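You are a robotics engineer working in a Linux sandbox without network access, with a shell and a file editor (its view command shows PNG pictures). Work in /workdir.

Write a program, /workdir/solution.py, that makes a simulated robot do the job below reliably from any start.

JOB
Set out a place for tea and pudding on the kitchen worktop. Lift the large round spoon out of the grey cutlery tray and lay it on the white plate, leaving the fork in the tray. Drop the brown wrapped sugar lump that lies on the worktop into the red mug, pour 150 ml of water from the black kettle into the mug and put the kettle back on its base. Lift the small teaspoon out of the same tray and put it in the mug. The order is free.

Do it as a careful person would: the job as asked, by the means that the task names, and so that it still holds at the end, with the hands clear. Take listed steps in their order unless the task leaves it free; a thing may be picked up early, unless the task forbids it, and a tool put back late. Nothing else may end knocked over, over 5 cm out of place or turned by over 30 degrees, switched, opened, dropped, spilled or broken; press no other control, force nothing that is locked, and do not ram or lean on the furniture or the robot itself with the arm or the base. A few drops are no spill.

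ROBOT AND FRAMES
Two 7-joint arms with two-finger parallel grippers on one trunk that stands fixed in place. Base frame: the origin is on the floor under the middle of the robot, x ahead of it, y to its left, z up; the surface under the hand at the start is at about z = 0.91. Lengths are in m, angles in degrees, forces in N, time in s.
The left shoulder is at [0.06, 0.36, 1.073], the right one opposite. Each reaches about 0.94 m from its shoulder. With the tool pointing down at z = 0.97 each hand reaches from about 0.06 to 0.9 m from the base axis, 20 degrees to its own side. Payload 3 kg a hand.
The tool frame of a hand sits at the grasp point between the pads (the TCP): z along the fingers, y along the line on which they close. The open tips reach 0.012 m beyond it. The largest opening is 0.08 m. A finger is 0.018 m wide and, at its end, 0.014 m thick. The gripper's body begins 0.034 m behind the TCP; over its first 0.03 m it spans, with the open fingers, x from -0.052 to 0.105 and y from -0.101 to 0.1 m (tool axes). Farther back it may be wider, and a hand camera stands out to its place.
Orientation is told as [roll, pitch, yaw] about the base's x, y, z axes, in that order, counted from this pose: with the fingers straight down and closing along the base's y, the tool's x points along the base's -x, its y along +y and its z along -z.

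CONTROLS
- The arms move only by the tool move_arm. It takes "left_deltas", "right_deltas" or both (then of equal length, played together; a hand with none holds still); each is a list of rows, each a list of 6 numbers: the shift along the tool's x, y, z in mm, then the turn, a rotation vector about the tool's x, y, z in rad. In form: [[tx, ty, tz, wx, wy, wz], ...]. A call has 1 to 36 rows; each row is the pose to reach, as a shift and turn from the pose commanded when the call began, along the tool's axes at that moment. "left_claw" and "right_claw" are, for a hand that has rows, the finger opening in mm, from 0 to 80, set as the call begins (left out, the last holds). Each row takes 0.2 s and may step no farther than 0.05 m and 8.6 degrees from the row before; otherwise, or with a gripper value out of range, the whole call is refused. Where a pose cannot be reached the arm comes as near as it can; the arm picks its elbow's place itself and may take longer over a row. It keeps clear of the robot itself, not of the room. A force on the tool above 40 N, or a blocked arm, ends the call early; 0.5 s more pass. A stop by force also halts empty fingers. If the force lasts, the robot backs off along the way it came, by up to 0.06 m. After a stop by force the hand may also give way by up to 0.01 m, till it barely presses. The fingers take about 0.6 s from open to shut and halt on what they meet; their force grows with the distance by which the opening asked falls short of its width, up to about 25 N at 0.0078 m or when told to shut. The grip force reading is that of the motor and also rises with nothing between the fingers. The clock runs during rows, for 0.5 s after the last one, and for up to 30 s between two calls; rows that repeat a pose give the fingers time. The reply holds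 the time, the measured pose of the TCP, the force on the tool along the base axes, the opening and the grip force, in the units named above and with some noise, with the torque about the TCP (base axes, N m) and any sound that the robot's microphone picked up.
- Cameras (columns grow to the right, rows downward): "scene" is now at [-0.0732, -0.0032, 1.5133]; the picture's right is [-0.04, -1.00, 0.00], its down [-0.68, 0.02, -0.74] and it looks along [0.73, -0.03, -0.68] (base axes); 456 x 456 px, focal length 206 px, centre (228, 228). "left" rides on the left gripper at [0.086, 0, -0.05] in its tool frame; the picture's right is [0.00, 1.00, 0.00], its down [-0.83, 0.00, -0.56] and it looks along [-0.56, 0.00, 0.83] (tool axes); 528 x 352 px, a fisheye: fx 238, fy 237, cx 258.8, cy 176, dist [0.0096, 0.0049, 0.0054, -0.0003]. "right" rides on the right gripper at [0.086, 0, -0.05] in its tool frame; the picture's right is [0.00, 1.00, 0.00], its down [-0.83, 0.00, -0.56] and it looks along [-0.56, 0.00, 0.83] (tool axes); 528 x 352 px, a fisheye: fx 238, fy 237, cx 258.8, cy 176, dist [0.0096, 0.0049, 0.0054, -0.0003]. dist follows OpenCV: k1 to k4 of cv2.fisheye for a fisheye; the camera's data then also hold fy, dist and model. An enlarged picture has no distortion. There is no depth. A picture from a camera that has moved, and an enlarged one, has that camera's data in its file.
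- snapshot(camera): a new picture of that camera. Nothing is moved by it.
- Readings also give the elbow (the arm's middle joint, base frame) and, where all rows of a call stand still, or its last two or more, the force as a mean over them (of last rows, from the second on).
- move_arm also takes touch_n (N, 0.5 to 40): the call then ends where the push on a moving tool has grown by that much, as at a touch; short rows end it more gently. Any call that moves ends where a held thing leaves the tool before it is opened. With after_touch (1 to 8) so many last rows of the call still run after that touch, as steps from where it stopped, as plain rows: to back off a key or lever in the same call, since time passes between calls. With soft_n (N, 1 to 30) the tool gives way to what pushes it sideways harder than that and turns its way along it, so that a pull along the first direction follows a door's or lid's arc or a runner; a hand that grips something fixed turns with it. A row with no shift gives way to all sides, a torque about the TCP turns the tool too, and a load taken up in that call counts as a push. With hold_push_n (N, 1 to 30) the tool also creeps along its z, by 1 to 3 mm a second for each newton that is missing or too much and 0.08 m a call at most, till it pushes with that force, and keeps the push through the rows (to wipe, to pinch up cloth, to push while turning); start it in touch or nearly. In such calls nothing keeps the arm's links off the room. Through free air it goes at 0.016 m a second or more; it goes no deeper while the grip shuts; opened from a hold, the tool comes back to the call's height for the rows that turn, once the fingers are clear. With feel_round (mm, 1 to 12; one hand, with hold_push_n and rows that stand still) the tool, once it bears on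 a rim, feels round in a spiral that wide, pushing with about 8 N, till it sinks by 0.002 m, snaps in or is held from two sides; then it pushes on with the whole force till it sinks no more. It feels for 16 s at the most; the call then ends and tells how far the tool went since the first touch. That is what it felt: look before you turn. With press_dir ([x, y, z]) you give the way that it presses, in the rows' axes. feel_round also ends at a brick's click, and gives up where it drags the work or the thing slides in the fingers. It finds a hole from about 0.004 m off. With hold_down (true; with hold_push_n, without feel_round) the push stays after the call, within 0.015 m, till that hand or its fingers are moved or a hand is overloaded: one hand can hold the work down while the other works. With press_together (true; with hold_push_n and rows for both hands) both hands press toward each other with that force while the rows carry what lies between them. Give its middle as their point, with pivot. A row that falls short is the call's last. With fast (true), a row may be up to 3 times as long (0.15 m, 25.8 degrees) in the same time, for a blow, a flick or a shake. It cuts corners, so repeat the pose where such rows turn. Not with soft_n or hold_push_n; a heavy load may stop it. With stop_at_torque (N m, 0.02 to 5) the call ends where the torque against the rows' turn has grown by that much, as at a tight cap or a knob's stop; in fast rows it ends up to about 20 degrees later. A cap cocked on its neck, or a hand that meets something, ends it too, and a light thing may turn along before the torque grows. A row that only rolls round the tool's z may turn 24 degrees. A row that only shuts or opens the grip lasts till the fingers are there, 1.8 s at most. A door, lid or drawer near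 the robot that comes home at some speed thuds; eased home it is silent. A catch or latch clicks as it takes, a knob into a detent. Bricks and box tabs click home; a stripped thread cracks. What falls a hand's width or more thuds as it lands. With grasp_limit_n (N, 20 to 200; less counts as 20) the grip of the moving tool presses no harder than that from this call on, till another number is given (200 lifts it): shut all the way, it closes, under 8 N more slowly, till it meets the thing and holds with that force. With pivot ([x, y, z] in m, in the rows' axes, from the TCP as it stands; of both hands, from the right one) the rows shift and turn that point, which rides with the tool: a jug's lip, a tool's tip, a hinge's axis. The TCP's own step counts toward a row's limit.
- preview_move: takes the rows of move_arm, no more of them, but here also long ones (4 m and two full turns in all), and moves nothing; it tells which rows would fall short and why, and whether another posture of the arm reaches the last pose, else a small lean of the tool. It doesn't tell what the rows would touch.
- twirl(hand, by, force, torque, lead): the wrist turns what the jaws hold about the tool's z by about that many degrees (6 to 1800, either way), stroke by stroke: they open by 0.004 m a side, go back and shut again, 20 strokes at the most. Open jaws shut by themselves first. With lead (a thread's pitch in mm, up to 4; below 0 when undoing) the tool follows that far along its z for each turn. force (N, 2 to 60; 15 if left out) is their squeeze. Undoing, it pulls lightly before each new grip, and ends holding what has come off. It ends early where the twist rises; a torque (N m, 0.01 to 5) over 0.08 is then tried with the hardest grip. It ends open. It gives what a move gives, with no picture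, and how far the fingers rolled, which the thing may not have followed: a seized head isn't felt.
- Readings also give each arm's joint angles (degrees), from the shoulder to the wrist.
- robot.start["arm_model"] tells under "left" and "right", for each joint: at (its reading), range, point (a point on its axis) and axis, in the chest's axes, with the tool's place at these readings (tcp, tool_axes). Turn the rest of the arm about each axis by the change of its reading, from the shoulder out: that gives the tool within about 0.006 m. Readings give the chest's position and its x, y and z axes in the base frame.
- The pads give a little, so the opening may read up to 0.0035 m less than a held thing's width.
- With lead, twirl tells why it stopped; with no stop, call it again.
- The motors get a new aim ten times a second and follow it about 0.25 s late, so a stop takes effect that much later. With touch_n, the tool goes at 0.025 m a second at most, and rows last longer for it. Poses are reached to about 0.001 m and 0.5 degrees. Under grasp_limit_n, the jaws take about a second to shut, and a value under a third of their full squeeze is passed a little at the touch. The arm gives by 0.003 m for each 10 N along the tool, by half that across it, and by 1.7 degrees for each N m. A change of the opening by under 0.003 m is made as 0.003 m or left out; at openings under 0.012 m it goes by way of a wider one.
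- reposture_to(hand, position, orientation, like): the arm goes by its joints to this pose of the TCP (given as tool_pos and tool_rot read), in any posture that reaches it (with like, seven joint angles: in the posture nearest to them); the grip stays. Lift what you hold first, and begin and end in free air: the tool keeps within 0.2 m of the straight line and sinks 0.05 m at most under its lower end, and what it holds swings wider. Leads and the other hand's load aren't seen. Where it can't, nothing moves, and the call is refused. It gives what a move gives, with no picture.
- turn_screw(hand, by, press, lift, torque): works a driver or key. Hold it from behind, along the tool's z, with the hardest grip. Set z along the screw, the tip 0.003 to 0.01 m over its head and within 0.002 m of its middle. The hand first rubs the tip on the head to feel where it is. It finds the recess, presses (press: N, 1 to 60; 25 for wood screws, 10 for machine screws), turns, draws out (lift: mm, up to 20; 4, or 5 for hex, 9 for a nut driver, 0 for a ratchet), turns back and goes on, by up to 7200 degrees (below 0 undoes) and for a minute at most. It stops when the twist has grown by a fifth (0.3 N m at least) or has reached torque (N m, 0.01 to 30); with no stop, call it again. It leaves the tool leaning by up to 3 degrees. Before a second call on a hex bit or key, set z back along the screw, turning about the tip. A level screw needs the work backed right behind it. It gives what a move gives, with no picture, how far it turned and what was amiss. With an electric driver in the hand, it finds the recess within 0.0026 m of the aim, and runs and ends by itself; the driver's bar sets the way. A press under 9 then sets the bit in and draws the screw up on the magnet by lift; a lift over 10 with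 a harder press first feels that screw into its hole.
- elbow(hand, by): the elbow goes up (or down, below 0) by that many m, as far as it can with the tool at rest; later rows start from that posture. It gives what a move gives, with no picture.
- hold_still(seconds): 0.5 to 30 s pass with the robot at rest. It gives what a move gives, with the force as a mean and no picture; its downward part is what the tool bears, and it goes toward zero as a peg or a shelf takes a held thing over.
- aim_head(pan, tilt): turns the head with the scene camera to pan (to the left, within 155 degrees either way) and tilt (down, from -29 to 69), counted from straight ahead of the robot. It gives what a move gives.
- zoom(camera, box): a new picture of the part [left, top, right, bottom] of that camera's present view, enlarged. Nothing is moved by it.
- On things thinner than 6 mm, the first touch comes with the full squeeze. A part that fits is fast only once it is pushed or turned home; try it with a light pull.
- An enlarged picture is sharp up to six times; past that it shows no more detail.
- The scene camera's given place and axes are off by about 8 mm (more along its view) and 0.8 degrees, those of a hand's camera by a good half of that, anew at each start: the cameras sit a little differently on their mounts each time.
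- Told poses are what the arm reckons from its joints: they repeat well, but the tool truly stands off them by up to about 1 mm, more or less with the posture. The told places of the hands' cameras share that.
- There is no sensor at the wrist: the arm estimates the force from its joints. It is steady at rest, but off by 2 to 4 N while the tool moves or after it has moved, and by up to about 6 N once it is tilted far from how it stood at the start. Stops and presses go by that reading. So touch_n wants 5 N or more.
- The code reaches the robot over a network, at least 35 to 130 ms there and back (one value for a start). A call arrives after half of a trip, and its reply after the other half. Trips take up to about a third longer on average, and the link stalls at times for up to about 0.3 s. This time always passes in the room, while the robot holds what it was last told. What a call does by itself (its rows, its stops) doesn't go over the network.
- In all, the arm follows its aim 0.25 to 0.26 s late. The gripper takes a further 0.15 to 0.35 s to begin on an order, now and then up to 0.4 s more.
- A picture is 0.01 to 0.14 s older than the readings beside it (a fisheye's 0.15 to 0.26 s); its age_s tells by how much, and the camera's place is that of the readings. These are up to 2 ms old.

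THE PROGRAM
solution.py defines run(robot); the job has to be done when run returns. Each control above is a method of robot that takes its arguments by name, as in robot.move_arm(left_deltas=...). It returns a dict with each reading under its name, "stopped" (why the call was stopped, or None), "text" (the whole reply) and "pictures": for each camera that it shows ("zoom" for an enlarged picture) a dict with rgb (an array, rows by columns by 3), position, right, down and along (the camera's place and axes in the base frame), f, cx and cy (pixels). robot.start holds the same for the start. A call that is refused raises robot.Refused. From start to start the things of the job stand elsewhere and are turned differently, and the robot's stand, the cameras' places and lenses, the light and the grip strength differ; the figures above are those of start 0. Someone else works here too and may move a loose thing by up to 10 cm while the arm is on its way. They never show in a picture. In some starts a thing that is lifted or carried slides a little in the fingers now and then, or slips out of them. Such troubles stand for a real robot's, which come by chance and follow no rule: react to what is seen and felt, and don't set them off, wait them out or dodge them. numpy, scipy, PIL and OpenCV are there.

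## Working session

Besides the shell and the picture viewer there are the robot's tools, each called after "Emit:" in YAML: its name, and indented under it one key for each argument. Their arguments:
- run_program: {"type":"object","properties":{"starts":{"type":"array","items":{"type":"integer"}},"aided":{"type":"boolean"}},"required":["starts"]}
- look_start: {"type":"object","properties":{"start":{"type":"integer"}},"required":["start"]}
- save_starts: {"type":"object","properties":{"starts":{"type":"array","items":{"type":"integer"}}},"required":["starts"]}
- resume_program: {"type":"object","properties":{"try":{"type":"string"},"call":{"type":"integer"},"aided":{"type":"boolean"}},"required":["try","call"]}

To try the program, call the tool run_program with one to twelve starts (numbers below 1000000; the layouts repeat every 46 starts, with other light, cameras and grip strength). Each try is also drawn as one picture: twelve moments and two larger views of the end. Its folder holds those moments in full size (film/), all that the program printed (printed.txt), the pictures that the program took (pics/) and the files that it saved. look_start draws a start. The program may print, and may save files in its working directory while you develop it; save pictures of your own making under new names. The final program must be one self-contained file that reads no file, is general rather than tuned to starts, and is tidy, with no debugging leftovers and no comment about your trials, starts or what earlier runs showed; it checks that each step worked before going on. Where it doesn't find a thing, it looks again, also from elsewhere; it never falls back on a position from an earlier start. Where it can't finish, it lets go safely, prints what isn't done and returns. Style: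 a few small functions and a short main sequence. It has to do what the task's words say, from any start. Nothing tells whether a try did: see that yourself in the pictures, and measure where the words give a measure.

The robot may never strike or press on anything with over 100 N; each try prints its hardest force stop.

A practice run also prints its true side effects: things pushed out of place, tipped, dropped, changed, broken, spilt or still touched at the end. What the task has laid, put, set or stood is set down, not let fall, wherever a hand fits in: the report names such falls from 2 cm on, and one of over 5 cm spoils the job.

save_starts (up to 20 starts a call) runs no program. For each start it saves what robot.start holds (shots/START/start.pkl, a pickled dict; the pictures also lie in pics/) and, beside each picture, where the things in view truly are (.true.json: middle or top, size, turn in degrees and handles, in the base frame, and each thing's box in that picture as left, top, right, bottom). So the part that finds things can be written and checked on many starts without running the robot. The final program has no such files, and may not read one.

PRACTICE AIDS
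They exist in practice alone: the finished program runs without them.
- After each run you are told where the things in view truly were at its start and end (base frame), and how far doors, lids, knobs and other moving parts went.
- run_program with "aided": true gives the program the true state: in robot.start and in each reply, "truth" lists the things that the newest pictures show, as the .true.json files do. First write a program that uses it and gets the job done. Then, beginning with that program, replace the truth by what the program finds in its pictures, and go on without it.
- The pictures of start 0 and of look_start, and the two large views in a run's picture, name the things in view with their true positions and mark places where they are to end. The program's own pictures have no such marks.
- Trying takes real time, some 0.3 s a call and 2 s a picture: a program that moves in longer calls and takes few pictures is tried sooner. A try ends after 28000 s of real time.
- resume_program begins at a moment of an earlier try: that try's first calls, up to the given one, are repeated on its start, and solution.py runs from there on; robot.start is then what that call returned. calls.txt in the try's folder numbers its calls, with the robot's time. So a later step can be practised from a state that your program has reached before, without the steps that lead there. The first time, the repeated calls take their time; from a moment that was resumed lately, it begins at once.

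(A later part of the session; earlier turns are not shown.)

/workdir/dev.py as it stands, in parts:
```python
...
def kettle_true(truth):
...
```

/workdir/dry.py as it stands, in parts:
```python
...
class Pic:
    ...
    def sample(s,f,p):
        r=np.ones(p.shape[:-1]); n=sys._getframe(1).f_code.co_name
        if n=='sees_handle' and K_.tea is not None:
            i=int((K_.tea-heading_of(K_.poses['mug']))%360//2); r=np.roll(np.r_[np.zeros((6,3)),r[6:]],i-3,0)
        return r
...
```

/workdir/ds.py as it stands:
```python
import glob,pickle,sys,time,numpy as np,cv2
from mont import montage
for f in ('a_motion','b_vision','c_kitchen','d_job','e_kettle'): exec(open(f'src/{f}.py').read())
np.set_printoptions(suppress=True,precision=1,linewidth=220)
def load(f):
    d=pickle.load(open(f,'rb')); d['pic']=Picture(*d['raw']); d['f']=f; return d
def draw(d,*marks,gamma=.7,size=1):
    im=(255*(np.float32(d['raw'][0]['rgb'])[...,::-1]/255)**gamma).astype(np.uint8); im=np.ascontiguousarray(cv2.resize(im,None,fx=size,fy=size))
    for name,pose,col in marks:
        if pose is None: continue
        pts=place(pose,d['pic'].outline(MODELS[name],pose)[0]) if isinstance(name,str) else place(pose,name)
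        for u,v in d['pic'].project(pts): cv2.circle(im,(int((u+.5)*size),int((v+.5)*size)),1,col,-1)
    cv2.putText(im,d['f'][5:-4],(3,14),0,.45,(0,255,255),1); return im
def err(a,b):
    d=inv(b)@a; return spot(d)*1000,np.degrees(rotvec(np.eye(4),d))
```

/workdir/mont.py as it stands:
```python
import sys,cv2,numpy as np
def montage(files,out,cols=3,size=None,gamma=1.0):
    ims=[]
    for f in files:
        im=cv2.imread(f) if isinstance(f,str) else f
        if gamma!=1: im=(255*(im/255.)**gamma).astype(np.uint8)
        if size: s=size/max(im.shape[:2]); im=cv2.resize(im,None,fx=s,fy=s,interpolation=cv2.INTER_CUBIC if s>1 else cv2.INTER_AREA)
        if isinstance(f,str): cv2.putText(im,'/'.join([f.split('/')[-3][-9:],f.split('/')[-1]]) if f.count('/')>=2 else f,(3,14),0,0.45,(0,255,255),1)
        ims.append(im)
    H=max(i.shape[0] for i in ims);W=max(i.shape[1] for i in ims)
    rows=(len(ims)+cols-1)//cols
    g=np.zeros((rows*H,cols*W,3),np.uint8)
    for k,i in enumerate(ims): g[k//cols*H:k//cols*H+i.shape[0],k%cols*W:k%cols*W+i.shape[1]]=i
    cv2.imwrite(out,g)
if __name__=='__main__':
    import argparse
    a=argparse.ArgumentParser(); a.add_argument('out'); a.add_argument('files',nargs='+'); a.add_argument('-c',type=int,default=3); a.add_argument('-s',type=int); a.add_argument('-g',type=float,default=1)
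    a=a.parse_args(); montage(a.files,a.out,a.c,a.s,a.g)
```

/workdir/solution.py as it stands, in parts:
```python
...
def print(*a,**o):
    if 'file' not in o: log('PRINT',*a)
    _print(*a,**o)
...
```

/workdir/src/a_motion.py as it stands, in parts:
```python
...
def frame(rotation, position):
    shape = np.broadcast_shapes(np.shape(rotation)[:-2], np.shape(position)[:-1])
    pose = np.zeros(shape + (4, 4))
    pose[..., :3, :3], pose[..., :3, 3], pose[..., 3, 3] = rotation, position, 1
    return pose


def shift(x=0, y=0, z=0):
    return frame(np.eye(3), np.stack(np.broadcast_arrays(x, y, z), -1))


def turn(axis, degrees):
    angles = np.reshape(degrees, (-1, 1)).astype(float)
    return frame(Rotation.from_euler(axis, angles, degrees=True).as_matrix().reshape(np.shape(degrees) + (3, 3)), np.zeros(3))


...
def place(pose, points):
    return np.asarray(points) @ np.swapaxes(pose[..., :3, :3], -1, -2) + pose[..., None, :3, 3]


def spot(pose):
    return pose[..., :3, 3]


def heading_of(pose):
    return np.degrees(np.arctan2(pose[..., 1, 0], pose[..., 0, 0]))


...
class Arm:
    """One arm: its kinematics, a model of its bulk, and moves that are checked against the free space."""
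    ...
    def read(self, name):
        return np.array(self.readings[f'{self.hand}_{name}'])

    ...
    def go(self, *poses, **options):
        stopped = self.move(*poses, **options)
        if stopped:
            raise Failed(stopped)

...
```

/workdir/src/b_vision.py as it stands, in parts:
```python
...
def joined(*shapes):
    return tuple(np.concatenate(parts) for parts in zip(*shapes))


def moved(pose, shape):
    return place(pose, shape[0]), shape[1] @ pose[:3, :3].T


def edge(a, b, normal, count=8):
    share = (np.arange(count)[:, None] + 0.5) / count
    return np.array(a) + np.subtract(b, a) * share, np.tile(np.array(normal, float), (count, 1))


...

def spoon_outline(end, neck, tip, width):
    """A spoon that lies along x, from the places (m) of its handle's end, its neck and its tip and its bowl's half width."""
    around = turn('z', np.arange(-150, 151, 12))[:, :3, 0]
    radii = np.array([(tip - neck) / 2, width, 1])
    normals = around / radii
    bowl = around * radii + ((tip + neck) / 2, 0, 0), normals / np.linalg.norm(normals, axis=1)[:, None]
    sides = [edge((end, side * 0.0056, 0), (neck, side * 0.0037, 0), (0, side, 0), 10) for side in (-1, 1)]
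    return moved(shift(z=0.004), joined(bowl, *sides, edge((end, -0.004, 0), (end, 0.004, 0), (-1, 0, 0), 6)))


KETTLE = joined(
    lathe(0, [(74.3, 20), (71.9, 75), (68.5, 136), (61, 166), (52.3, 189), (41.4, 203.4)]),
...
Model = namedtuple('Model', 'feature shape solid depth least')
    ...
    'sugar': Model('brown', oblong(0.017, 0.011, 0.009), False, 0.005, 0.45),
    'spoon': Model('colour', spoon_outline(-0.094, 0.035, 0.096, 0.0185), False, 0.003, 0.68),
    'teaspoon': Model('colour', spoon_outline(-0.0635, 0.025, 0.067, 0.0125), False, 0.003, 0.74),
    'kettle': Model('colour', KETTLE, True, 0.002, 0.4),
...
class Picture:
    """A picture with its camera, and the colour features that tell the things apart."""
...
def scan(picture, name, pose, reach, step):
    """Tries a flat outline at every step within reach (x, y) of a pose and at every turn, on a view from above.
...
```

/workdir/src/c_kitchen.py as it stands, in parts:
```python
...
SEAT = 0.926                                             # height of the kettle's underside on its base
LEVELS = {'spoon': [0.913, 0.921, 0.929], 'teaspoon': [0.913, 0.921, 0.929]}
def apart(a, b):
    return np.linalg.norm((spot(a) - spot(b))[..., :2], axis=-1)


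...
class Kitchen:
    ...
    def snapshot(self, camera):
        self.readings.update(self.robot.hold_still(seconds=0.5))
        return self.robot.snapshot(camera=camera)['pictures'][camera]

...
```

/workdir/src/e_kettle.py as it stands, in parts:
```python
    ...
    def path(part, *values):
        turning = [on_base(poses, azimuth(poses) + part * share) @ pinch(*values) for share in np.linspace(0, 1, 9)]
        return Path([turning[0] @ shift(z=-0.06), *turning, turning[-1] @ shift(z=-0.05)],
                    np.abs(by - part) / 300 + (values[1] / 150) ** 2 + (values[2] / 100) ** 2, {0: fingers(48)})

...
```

```bash
cd /workdir; kill -- -$(cat /tmp/bash_jobs.1000/041a5d0ba1bd/pid) 2>/dev/null; cat dev.py | head -60; cat src/x2.py; sed -n 122,135p runs/027_start0/calls.txt
```

```text
import numpy as np, pickle
from scipy.spatial.transform import Rotation as Rot, Slerp
R0=np.diag([-1.,1,-1])
def rot(axis,deg):
    a=np.asarray(axis,float); return Rot.from_rotvec(a/np.linalg.norm(a)*np.radians(deg)).as_matrix()
X,Y,Z=np.eye(3)
def rpy(r): return Rot.from_euler('xyz',r,degrees=True).as_matrix()@R0
def torpy(R): return Rot.from_matrix(R@R0).as_euler('xyz',degrees=True)
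def tool(yaw,tilt=0,spin=0):
    """tilt: from straight down toward heading yaw; spin about tool z"""
    return rot(Z,yaw)@rot(Y,-tilt)@R0@rot(Z,spin)
class Bot:
    def __init__(s,robot):
        s.r=robot; s.s=robot.start; s.T={}
        s.up(robot.start)
    def up(s,r):
        if 'left_tool_pos' in r: s.s=r
        for t in r.get('truth',[]): s.T[t['name']]=t
        return r
    def pose(s,h): return np.array(s.s[h+'_tool_pos']),rpy(s.s[h+'_tool_rot'])
    def rows(s,h,way,step=0.04,turn=8):
        p0,Q0=s.pose(h); rows=[]; p,Q=p0,Q0
        for p1,Q1 in way:
            p1=np.array(p1,float)
            v=Rot.from_matrix(Q.T@Q1).as_rotvec()
            n=max(1,int(np.ceil(max(np.linalg.norm(p1-p)/step,np.degrees(np.linalg.norm(v))/turn))))
            for k in range(1,n+1):
                rows.append((p+(p1-p)*k/n,Q@Rot.from_rotvec(v*k/n).as_matrix()))
            p,Q=p1,Q1
        return rows
    def deltas(s,h,rows):
        p0,Q0=s.pose(h)
        return [[*(1000*Q0.T@(p-p0)),*Rot.from_matrix(Q0.T@Q).as_rotvec()] for p,Q in rows]
    def go(s,h,p,Q=None,step=0.04,turn=8,claw=None,hold=0,**kw):
        if Q is None: Q=s.pose(h)[1]
        return s.path(h,[(p,Q)],step,turn,claw,hold,**kw)
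    def path(s,h,way,step=0.04,turn=8,claw=None,hold=0,**kw):
        rows=s.rows(h,way,step,turn); rows+=rows[-1:]*hold
        while rows:
            a={h+'_deltas':[[float(x) for x in r] for r in s.deltas(h,rows[:30])]}; rows=rows[30:]
            if claw is not None: a[h+'_claw']=claw
            r=s.up(s.r.move_arm(**a,**kw))
            if r['stopped']: print('STOP',r['stopped']); break
        return r
    def claw(s,h,w,n=1,**kw):
        return s.up(s.r.move_arm(**{h+'_deltas':[[0]*6]*n,h+'_claw':w},**kw))
    def show(s,h,tag=''):
        r=s.s; print(tag,r['t'],h,r[h+'_tool_pos'],r[h+'_tool_rot'],'F',r[h+'_contact_force'],'M',r[h+'_wrist_torque'],'w',r[h+'_width'],r[h+'_gripper_force'],'q',r[h+'_joint angles'])
    def zoomat(s,cam,P,half):
        import geo
        p=s.up(s.r.snapshot(camera=cam))['pictures'][cam]
        u,v=geo.proj(p,P); H,W=p['rgb'].shape[:2]
        u=np.clip(u,half,W-half); v=np.clip(v,half,H-half)
        return s.up(s.r.zoom(camera=cam,box=[int(u-half),int(v-half),int(u+half),int(v+half)]))['pictures']['zoom']
    def kframe(s):
        k=s.T['kettle']; a=k['yaw']+78; R=rot(Z,a)
        return np.array([*k['centre'][:2],0])+R@np.array([-0.006,0.0284,0]),R
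def travel(b,A,q1,dist):
    from kin import plan
    for q in plan(A,b.s[A.hand+'_joint angles'],q1,dist):
CHEAT=True
def run(robot):
    k=Kitchen(robot)
    k.survey()
    for n in ('plate','tray','sugar','mug','kettle'):
        if true_pose(n) is not None: k.poses[n]=true_pose(n)
    for f in (lambda:k.find('mug'),lambda:k.find('sugar'),lambda:k.view(spot(k.poses['mug'])+(0,0,.07),leans=(35,50),aways=(.14,.2)),lambda:k.view(spot(k.poses['sugar']),leans=(30,45),aways=(.14,.2)),lambda:find_kettle(k),lambda:k.find('spoon','tray')):
        try: f()
        except Failed as e: log(e)
122 292.8 s move_arm
123 294.0 s hold_still
124 294.1 s snapshot
125 298.9 s move_arm
126 300.0 s hold_still
127 300.1 s snapshot
128 303.8 s move_arm
129 306.7 s move_arm
130 307.8 s hold_still
131 307.9 s snapshot
132 311.0 s move_arm
133 314.9 s move_arm
134 316.7 s move_arm
135 318.2 s move_arm
```

```bash
cd /workdir; sed -n 60,100p dev.py; cat src/a_motion.py src/b_vision.py src/c_kitchen.py src/d_job.py src/e_kettle.py > solution.py; cat >> solution.py <<'E'
import sys; sys.path.insert(0,'/workdir')
import dev
np.set_printoptions(suppress=True,precision=1,linewidth=220)
def run(robot):
    R=dict(robot.start); arm=Arm(robot,'right',{},R)
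    def truth(tag):
        r=robot.hold_still(seconds=0.5); R.update(r)
        T=robot.snapshot(camera='scene')['truth']; k=dev.kettle_true(T); K=frame(k[1],k[0]); b=[t for t in T if t['name']=='kettle base']
        if b: truth.b=np.array(b[0]['centre'])
        print(tag,'on base',(spot(K)-truth.b)@K[:3,:3]*1000,'tilt',np.degrees([np.arctan2(K[2,0],K[2,2]),np.arcsin(K[2,1])]),'base',truth.b,bool(b),'F',R['right_contact_force'],'M',R['right_wrist_torque'],flush=True)
        return K
    truth.b=np.array([.8575,-.0345,.921])
    K=truth('start'); yaw=heading_of(K)
    for dx,dy in ((6,0),(8,0),(11,0),(-7,0),(-10,0),(0,7),(0,10)):
        for _ in range(2):
            seat=shift(*truth.b[:2],SEAT)@turn('z',yaw)@shift(dx/1000,dy/1000)
            g=inv(K)@arm.pose
            arm.go(shift(z=.012)@seat@g,step=.005,swing=2); K=truth('  hover %d %d'%(dx,dy))
        g=inv(K)@arm.pose
        up=arm.pose
        arm.go(shift(z=-.009)@seat@g,step=.002); truth('DOWN')
        arm.go(up,step=.003); K=truth('  up')
E
```

```text
    for q in plan(A,b.s[A.hand+'_joint angles'],q1,dist):
        p,Q=A.fk(q)
        r=b.up(b.r.reposture_to(hand=A.hand,position=[float(x) for x in p],orientation=[float(x) for x in torpy(Q)],like=[float(x) for x in q]))
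        b.show(A.hand,'travel '+str(q.round()))
        assert not r['stopped'],r['stopped']
def world(b):
    from kin import roomdist,cyldist
    o,K=b.kframe(); m=b.T['mug']; c=np.array(m['centre'])-.0195*rot(Z,m['yaw'])@X
    return lambda P:np.min([roomdist(P,o,K),cyldist(P,o,.075,1.17),cyldist(P,o+K@rot(Z,-78)@X*.11,.02,1.135),cyldist(P,c,.04,1.002),cyldist(P,m['handles'][0],.015,.995)],0)
KREF={('kettle','centre'):(0.029,0,0.104),('kettle','handles'):(0.1165,0,0.123),('kettle lid','centre'):(0.0043,0,0.21),('kettle lid','pivot'):(0.045,0,0.209),('kettle lid','handles'):(-0.009,0,0.232),('kettle switch','centre'):(0.0538,-0.0932,0.022),('kettle switch','pivot'):(0.0344,-0.0595,0.022)}
def kettle_true(truth):
    T={t['name']:t for t in truth}; a=[];c=[]
    if 'kettle' not in T: return None
    for (n,key),v in KREF.items():
        if n in T: a.append(v); c.append(np.ravel(T[n][key]))
    if len(a)<4: return None
    a=np.array(a);c=np.array(c)
    R=Rot.align_vectors(c-c.mean(0),a-a.mean(0))[0].as_matrix()
    return c.mean(0)-R@a.mean(0),R
def simulate(A,q,rows,dist,extra=None):
    worst=1; qs=[]
    for p,Q in rows:
        q,e=A.ik(p,Q,q,iters=20); qs.append(q)
        if e>2e-3: return -1,q
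    qs=np.array(qs)
    return (dist(A.spheres(qs))-A.r).min(),qs[-1]
def variant(n):
    import os
    f='/workdir/mine/counter'; i=int(open(f).read()) if os.path.exists(f) else 0
    open(f,'w').write(str(i+1)); return i%n
```

Emit:
resume_program:
  try: "027_start0"
  call: 127
  aided: true

```text
start 0: the program ran to its end; ended at 383 s after 86 calls; force stops 0; side effects: mug was pushed out of place; kettle is still touched; picture: runs/028_start0/film.png
truly, at the start (base frame, m): spoon middle [0.6, 0.225, 0.917], turned 0.0 degrees; side plate middle [0.606, 0.036, 0.921], turned 86.0 degrees; wrapped sugar lump middle [0.443, -0.183, 0.916], turned 79.0 degrees; mug middle [0.684, -0.275, 0.956], turned 120.0 degrees; kettle middle [0.866, -0.064, 1.03], turned -78.0 degrees; teaspoon middle [0.6, 0.315, 0.917], turned 0.0 degrees; spoon tray middle [0.6, 0.28, 0.925], turned 90.0 degrees
truly, at the end (base frame, m): spoon middle [0.6, 0.225, 0.917], turned 0.0 degrees; side plate middle [0.606, 0.036, 0.921], turned 86.0 degrees; wrapped sugar lump middle [0.443, -0.183, 0.916], turned 79.0 degrees; mug middle [0.512, -0.111, 0.956], turned 125.0 degrees; kettle middle [0.83, -0.03, 1.033], turned 157.0 degrees; teaspoon middle [0.6, 0.315, 0.917], turned 0.0 degrees; kettle lid middle [0.853, -0.042, 1.139], turned to -0.0 degrees (shut 0.0, open 82.0); kettle switch middle [0.844, 0.066, 0.952], turned to 0.0 degrees (shut 0.0, open 14.0); kettle base middle [0.858, -0.034, 0.921], turned -78.0 degrees; cutlery drawer middle [0.648, -0.14, 0.797], slid to 0.0 (shut 0.0, open 0.42); spoon tray middle [0.6, 0.28, 0.925], turned 90.0 degrees; kettle cord middle [0.947, 0.335, 0.945]; fork middle [0.6, 0.365, 0.917], turned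 0.0 degrees
truly, parts that move: drinks cupboard door turns from 0 (shut) to 105 (open) degrees: 0 at the start, 0 to 0 on the way, 0 at the end; plate cupboard door turns from 0 (shut) to 95 (open) degrees: 0 at the start, 0 to 0 on the way, 0 at the end; kettle lid turns from 0 (shut) to 82 (open) degrees: -0 at the start, -0 to -0 on the way, -0 at the end; kettle switch turns from 0 (shut) to 14 (open) degrees: 0 at the start, 0 to 0 on the way, 0 at the end; cutlery drawer slides from 0 (shut) to 420 (open) mm: 0 at the start, 0 to 0 on the way, 0 at the end; portion drawer slides from 0 (shut) to 420 (open) mm: 0 at the start, 0 to 0 on the way, 0 at the end; tap lever turns from 0 (shut) to 28 (open) degrees: -0 at the start, -0 to -0 on the way, -0 at the end
p on base [ 5.7 -2.2  5.7] tilt [ 0.1 -0.5] base [ 0.9 -0.   0.9] True F [-1.5, -4.4, -7.7] M [0.15, 0.25, 0.68]
  hover 11 0 on base [14.5 -2.4 19.4] tilt [ 0.7 -0.6] base [ 0.9 -0.   0.9] True F [-4.4, -2.9, -10.7] M [0.55, 1.2, 0.5]
  hover 11 0 on base [12.3  0.5 16.1] tilt [0.1 0.3] base [ 0.9 -0.   0.9] True F [-3.1, -3.7, -10.6] M [0.49, 1.0, 0.7]
DOWN on base [ 4.6 -0.8  6.7] tilt [-1.3  0.2] base [ 0.9 -0.   0.9] True F [-1.6, -6.1, 2.1] M [-0.05, 0.16, 0.85]
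  up on base [9.8 0.1 8.4] tilt [0.2 0.8] base [ 0.9 -0.   0.9] True F [-0.5, -5.2, -3.0] M [-0.01, 0.23, 0.58]
  hover -7 0 on base [-4.4 -0.7 19.9] tilt [0.3 0. ] base [ 0.9 -0.   0.9] True F [-3.9, -3.1, -11.0] M [0.44, 0.99, 0.47]
  hover -7 0 on base [-8.4 -0.4 16.8] tilt [-0.3 -0.3] base [ 0.9 -0.   0.9] True F [-3.4, -2.3, -10.5] M [0.58, 1.0, 0.34]
DOWN on base [-7.9 -1.2  6.2] tilt [-1.1 -0.2] base [ 0.9 -0.   0.9] True F [-8.6, -2.5, 2.4] M [0.25, 0.73, 0.39]
  up on base [-7.4  1.2  7.9] tilt [0.6 0.2] base [ 0.9 -0.   0.9] True F [-4.6, -3.1, -10.8] M [0.32, 0.7, 0.29]
  hover -10 0 on base [-10.3  -0.4  16.3] tilt [ 0.1 -0.2] base [ 0.9 -0.   0.9] True F [-4.3, -3.3, -12.5] M [0.34, 0.7, 0.4]
  hover -10 0 on base [-9.8  0.1 17.1] tilt [-0.1  0.1] base [ 0.9 -0.   0.9] True F [-2.0, -3.9, -11.2] M [0.43, 0.8, 0.39]
DOWN on base [-10.4  -0.9   5.9] tilt [-1.6 -0.4] base [ 0.9 -0.   0.9] True F [-12.7, -2.0, 1.5] M [0.38, 0.49, 0.53]
  up on base [-10.7   1.8   9. ] tilt [0.6 0.4] base [ 0.9 -0.   0.9] True F [-6.2, -1.7, -7.8] M [0.39, 0.8, 0.52]
  hover 0 7 on base [-0.3  9.  13.8] tilt [0.5 0.4] base [ 0.9 -0.   0.9] True F [-3.0, -4.2, -11.1] M [0.44, 0.99, 0.63]
  hover 0 7 on base [-0.7  6.4 17.5] tilt [-0.1  0.1] base [ 0.9 -0.   0.9] True F [-2.7, -4.8, -11.6] M [0.4, 0.91, 0.65]
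DOWN on base [-0.6  5.5  5.9] tilt [-0.8 -0.4] base [ 0.9 -0.   0.9] True F [-3.7, -0.1, 6.5] M [0.31, 0.85, 0.53]
  up on base [0.7 6.7 7.5] tilt [ 0.9 -0.1] base [ 0.9 -0.   0.9] True F [-5.3, -2.8, -10.1] M [0.38, 1.1, 0.53]
  hover 0 10 on base [ 0.1 10.3 17. ] tilt [0.  0.2] base [ 0.9 -0.   0.9] True F [-3.6, -4.0, -11.7] M [0.46, 0.83, 0.53]
  hover 0 10 on base [ 0.3 10.4 17. ] tilt [-0.  -0.1] base [ 0.9 -0.   0.9] True F [-3.4, -4.2, -12.4] M [0.49, 0.71, 0.59]
DOWN on base [-1.7  7.1  6.6] tilt [-1.3 -0.2] base [ 0.9 -0.   0.9] True F [-5.4, 0.5, 3.7] M [0.21, 0.69, 0.78]
  up on base [-1.2  6.6  7.9] tilt [ 0.4 -0.6] base [ 0.9 -0.   0.9] True F [-3.2, -2.5, -10.7] M [0.33, 0.77, 0.71]
```

```bash
cd /workdir; head -12 runs/028_start0/printed.txt; grep -l "kettle base" shots/0/pics/*.true.json | head -1 | xargs python3 -c "
import json,sys
d=json.load(open(sys.argv[1]))
for t in (d if isinstance(d,list) else d.get('things',d)):
    if 'kettle' in t['name']: print(t)"
```

```text
start on base [-1.3  1.2 21.3] tilt [-1.   0.1] base [ 0.9 -0.   0.9] True F [-4.0, -3.5, -10.1] M [0.35, 0.98, 0.7]
  hover 6 0 on base [ 7.1  0.2 16.8] tilt [0.3 0.1] base [ 0.9 -0.   0.9] True F [-3.9, -3.2, -10.7] M [0.48, 0.84, 0.7]
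  hover 6 0 on base [ 7.3  0.1 16.1] tilt [ 0.4 -0. ] base [ 0.9 -0.   0.9] True F [-3.6, -3.2, -10.9] M [0.5, 0.84, 0.7]
DOWN on base [ 3.6 -1.1  6.2] tilt [-1.2 -0.3] base [ 0.9 -0.   0.9] True F [-5.9, -2.2, 9.0] M [0.32, 0.98, 0.44]
  up on base [7.9 0.1 6.3] tilt [ 1.2 -0.1] base [ 0.9 -0.   0.9] True F [-4.4, -3.7, -11.1] M [0.38, 0.93, 0.61]
  hover 8 0 on base [ 7.1  0.2 17.3] tilt [-0.3  0.1] base [ 0.9 -0.   0.9] True F [-4.5, -3.6, -11.6] M [0.25, 0.96, 0.7]
  hover 8 0 on base [ 7.9  0.4 17.1] tilt [-0.   0.2] base [ 0.9 -0.   0.9] True F [-4.0, -3.1, -10.1] M [0.25, 1.05, 0.7]
DOWN on base [ 4.1 -1.   6.7] tilt [-1.4 -0.2] base [ 0.9 -0.   0.9] True F [-4.3, -4.1, 6.7] M [0.21, 0.58, 0.84]
  up on base [ 5.7 -2.2  5.7] tilt [ 0.1 -0.5] base [ 0.9 -0.   0.9] True F [-1.5, -4.4, -7.7] M [0.15, 0.25, 0.68]
  hover 11 0 on base [14.5 -2.4 19.4] tilt [ 0.7 -0.6] base [ 0.9 -0.   0.9] True F [-4.4, -2.9, -10.7] M [0.55, 1.2, 0.5]
  hover 11 0 on base [12.3  0.5 16.1] tilt [0.1 0.3] base [ 0.9 -0.   0.9] True F [-3.1, -3.7, -10.6] M [0.49, 1.0, 0.7]
DOWN on base [ 4.6 -0.8  6.7] tilt [-1.3  0.2] base [ 0.9 -0.   0.9] True F [-1.6, -6.1, 2.1] M [-0.05, 0.16, 0.85]Traceback (most recent call last):
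  File "<string>", line 3, in <module>
    d=json.load(open(sys.argv[1]))
                     ~~~~~~~~^^^
IndexError: list index out of range
```

View /workdir/runs/028_start0/film.png

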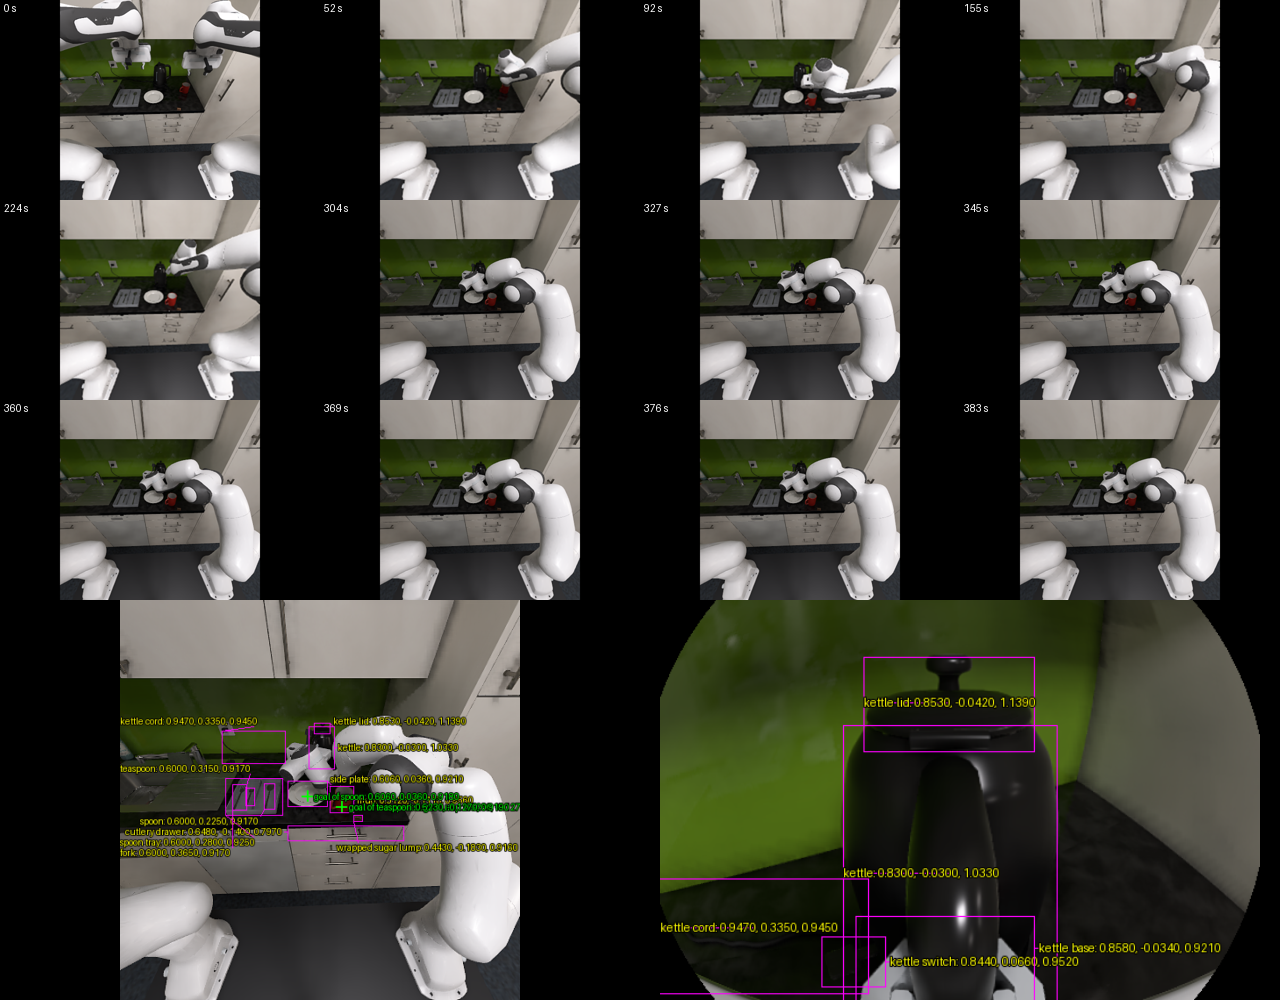

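```bash
cd /workdir; export OMP_NUM_THREADS=1 OPENBLAS_NUM_THREADS=1; cat > w1.py <<'E'
from ds import *
ims=[]
for f in ['027_start3/d397_view','027_start3/d402_take','027_start3/d418_view','027_start0/d302_view','027_start0/d377_view']:
    d=load(f'runs/{f}.pkl'); T=d['true']['fork']; print(spot(T),heading_of(T))
    x,y=np.meshgrid(np.arange(-.11,.11,.0002),np.arange(.022,-.022,-.0002))
    im=d['pic'].sample(np.float32(d['raw'][0]['rgb']),place(T,np.stack([x,y,0*x+.004],-1)))
    im=np.ascontiguousarray(np.clip(np.nan_to_num(im)*1.5,0,255).astype(np.uint8)[...,::-1])
    for k in range(-100,101,10): cv2.line(im,(550+k*5,0),(550+k*5,8 if k%50 else 20),(0,255,255))
    for k in range(-20,21,5): cv2.line(im,(1080,110+k*5),(1100,110+k*5),(0,255,255))
    ims.append(im)
montage(ims,'mine/w1.png',1)
E
python3 w1.py
```

```text
[0.6 0.5 0.9] 0.0
[0.6 0.5 0.9] 0.0
[0.6 0.5 0.9] 0.0
[0.6 0.4 0.9] 0.0
[0.6 0.4 0.9] 0.0
```

View /workdir/mine/w1.png

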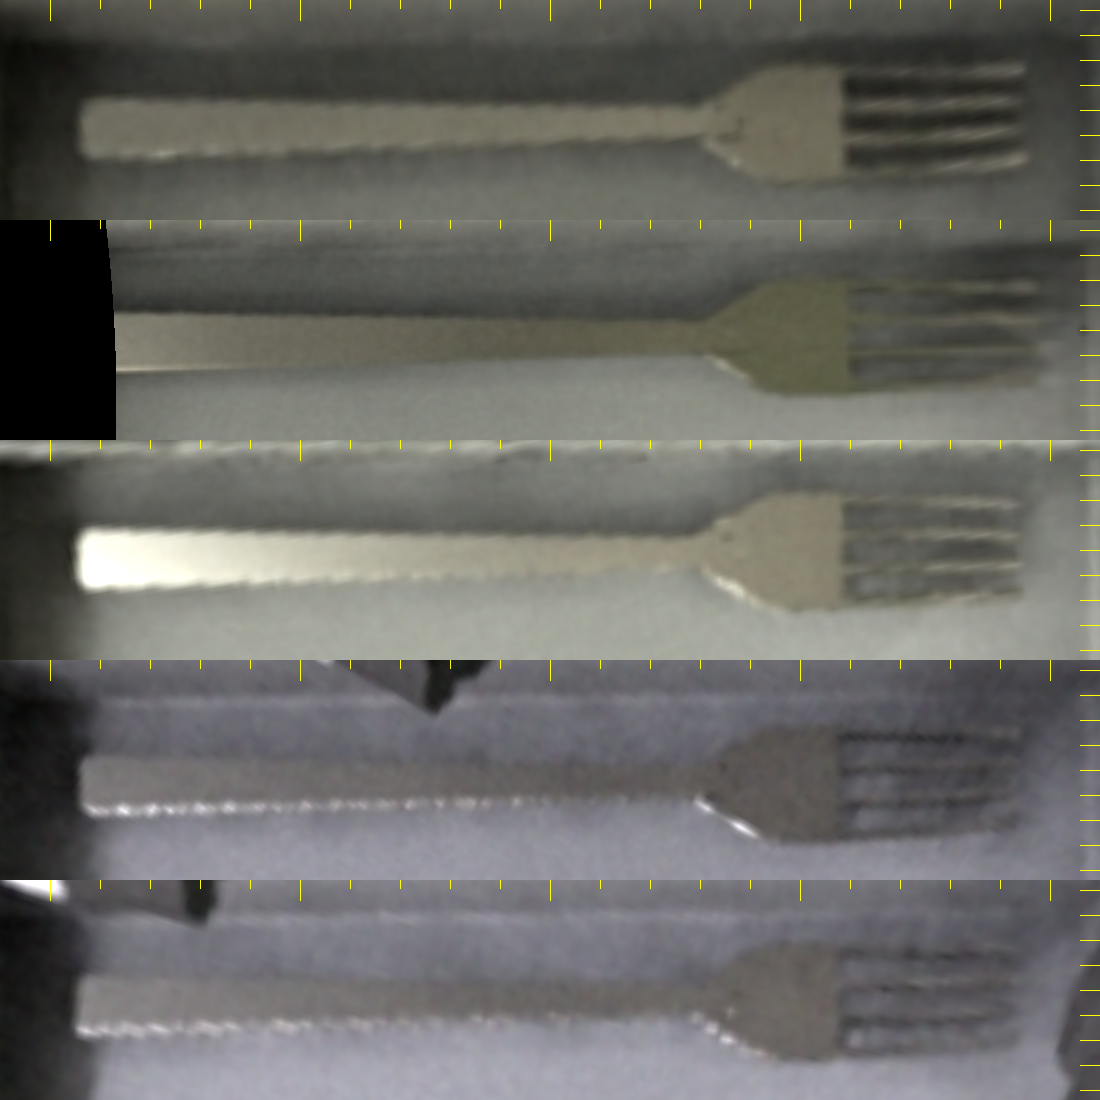

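```bash
cd /workdir; export OMP_NUM_THREADS=1 OPENBLAS_NUM_THREADS=1; cp -r src src_old4; python3 - <<'E'
s=open('src/b_vision.py').read()
old=s[s.index("def spoon_outline"):s.index("KETTLE = joined(")]
new='''def cutlery(end, neck, head):
    """The outline of a piece of cutlery that lies along x, from the places (m) of its handle's end and neck, and its head."""
    sides = [edge((end, side * 0.0056, 0), (neck, side * 0.0037, 0), (0, side, 0), 10) for side in (-1, 1)]
    return moved(shift(z=0.004), joined(head, *sides, edge((end, -0.004, 0), (end, 0.004, 0), (-1, 0, 0), 6)))


def bowl(middle, length, width):
    around, radii = turn('z', np.arange(-150, 151, 12))[:, :3, 0], np.array([length / 2, width / 2, 1])
    return around * radii + (middle, 0, 0), around / radii / np.linalg.norm(around / radii, axis=1)[:, None]


TINES = joined(*[edge((a, side * b, 0), (c, side * d, 0), (x, side * y, 0), 4) for side in (-1, 1) for a, b, c, d, x, y in (
    (0.031, 0.004, 0.044, 0.0113, -0.5, 0.87), (0.045, 0.0115, 0.085, 0.0108, 0, 1), (0.059, 0, 0.059, 0.009, 1, 0))])

'''
s=s.replace(old,new)
s=s.replace("spoon_outline(-0.094, 0.035, 0.096, 0.0185)","cutlery(-0.094, 0.035, bowl(0.0655, 0.061, 0.037))").replace("spoon_outline(-0.0635, 0.025, 0.067, 0.0125), False, 0.003, 0.74),","cutlery(-0.0635, 0.025, bowl(0.046, 0.042, 0.025)), False, 0.003, 0.74),\n    'fork': Model('colour', cutlery(-0.094, 0.031, TINES), False, 0.003, 0.68),")
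open('src/b_vision.py','w').write(s)
E
cat > w3.py <<'E'
from ds import *
LEVELS['fork']=LEVELS['spoon']
for f in sorted(glob.glob('runs/02[4-9]_start*/d*_view.pkl'))+sorted(glob.glob('runs/027_start*/d*_take.pkl')):
    d=pickle.load(open(f,'rb')); T=d['true']
    if T.get('tray') is None or T.get('fork') is None: continue
    cam=Picture(*d['raw']).camera; v=spot(T['tray'])-spot(cam)
    if v@cam[:3,2]/np.linalg.norm(v)<.85: continue
    d=load(f); out=[]
    for n in ('spoon','teaspoon','fork'):
        if T[n] is None or apart(T[n],T['tray'])>.2: continue
        out.append(n+':'+' '.join('%.2f'%max(scan(d['pic'],m,shift(*spot(T[n])[:2],z),(.035,.035),.0015)[1] for z in (.913,.921)) for m in ('spoon','teaspoon','fork')))
    print(f[5:-4],*out,sep='  ',flush=True)
E
python3 -W ignore w3.py
```

```text
025_start0/d096_view  spoon:0.96 0.67 0.70  teaspoon:0.59 0.93 0.58  fork:0.65 0.56 0.82
025_start0/d417_view  teaspoon:0.58 0.93 0.53  fork:0.57 0.61 0.75
025_start3/d098_view  spoon:0.95 0.69 0.65  teaspoon:0.61 0.91 0.53  fork:0.75 0.60 0.90
025_start3/d408_view  teaspoon:0.64 0.91 0.66  fork:0.53 0.60 0.79
025_start3/d427_view  teaspoon:0.64 0.93 0.62  fork:0.63 0.61 0.82
025_start3/d447_view  teaspoon:0.65 0.93 0.60  fork:0.62 0.64 0.82
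026_start12/d063_view  spoon:0.95 0.64 0.66  teaspoon:0.56 0.94 0.55  fork:0.68 0.62 0.88
026_start156/d054_view  spoon:0.96 0.68 0.65  teaspoon:0.58 0.93 0.53  fork:0.70 0.61 0.91
026_start16/d049_view  spoon:0.95 0.63 0.65  teaspoon:0.55 0.95 0.60  fork:0.79 0.61 0.90
026_start17/d038_view  spoon:0.95 0.66 0.62  teaspoon:0.57 0.88 0.52  fork:0.65 0.57 0.88
026_start29/d038_view  spoon:0.95 0.66 0.65  teaspoon:0.57 0.90 0.54  fork:0.67 0.59 0.86
026_start36/d034_view  spoon:0.96 0.68 0.70  teaspoon:0.54 0.95 0.57  fork:0.74 0.60 0.90
026_start64/d047_view  spoon:0.94 0.64 0.65  teaspoon:0.58 0.91 0.52  fork:0.65 0.59 0.86
027_start0/d302_view  spoon:0.96 0.66 0.67  teaspoon:0.59 0.93 0.52  fork:0.63 0.63 0.89
027_start0/d377_view  spoon:0.94 0.66 0.68  fork:0.68 0.59 0.90
027_start3/d305_view  spoon:0.95 0.65 0.66  teaspoon:0.59 0.91 0.52  fork:0.76 0.60 0.90
027_start3/d397_view  spoon:0.75 0.67 0.66  fork:0.77 0.62 0.88
027_start3/d418_view  spoon:0.93 0.68 0.69  fork:0.77 0.62 0.91
027_start3/d444_view  spoon:0.81 0.72 0.72  fork:0.57 0.53 0.74
027_start3/d458_view  spoon:0.78 0.67 0.69  fork:0.43 0.46 0.47
027_start0/d312_take  spoon:0.76 0.68 0.68  teaspoon:0.58 0.96 0.58  fork:0.69 0.67 0.87
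027_start0/d315_take  spoon:0.74 0.66 0.65  teaspoon:0.51 0.82 0.60  fork:0.57 0.62 0.74
027_start0/d382_take  spoon:0.84 0.57 0.60  fork:0.74 0.61 0.87
027_start0/d385_take  spoon:0.82 0.54 0.52  fork:0.47 0.56 0.64
027_start3/d313_take  spoon:0.75 0.67 0.66  teaspoon:0.53 0.87 0.57  fork:0.64 0.60 0.85
027_start3/d316_take  spoon:0.73 0.66 0.64  teaspoon:0.48 0.73 0.54  fork:0.54 0.58 0.65
027_start3/d402_take  spoon:0.95 0.72 0.72  fork:0.62 0.65 0.79
027_start3/d423_take  spoon:0.82 0.58 0.58  fork:0.74 0.62 0.88
027_start3/d426_take  spoon:0.82 0.53 0.55  fork:0.52 0.56 0.59
```

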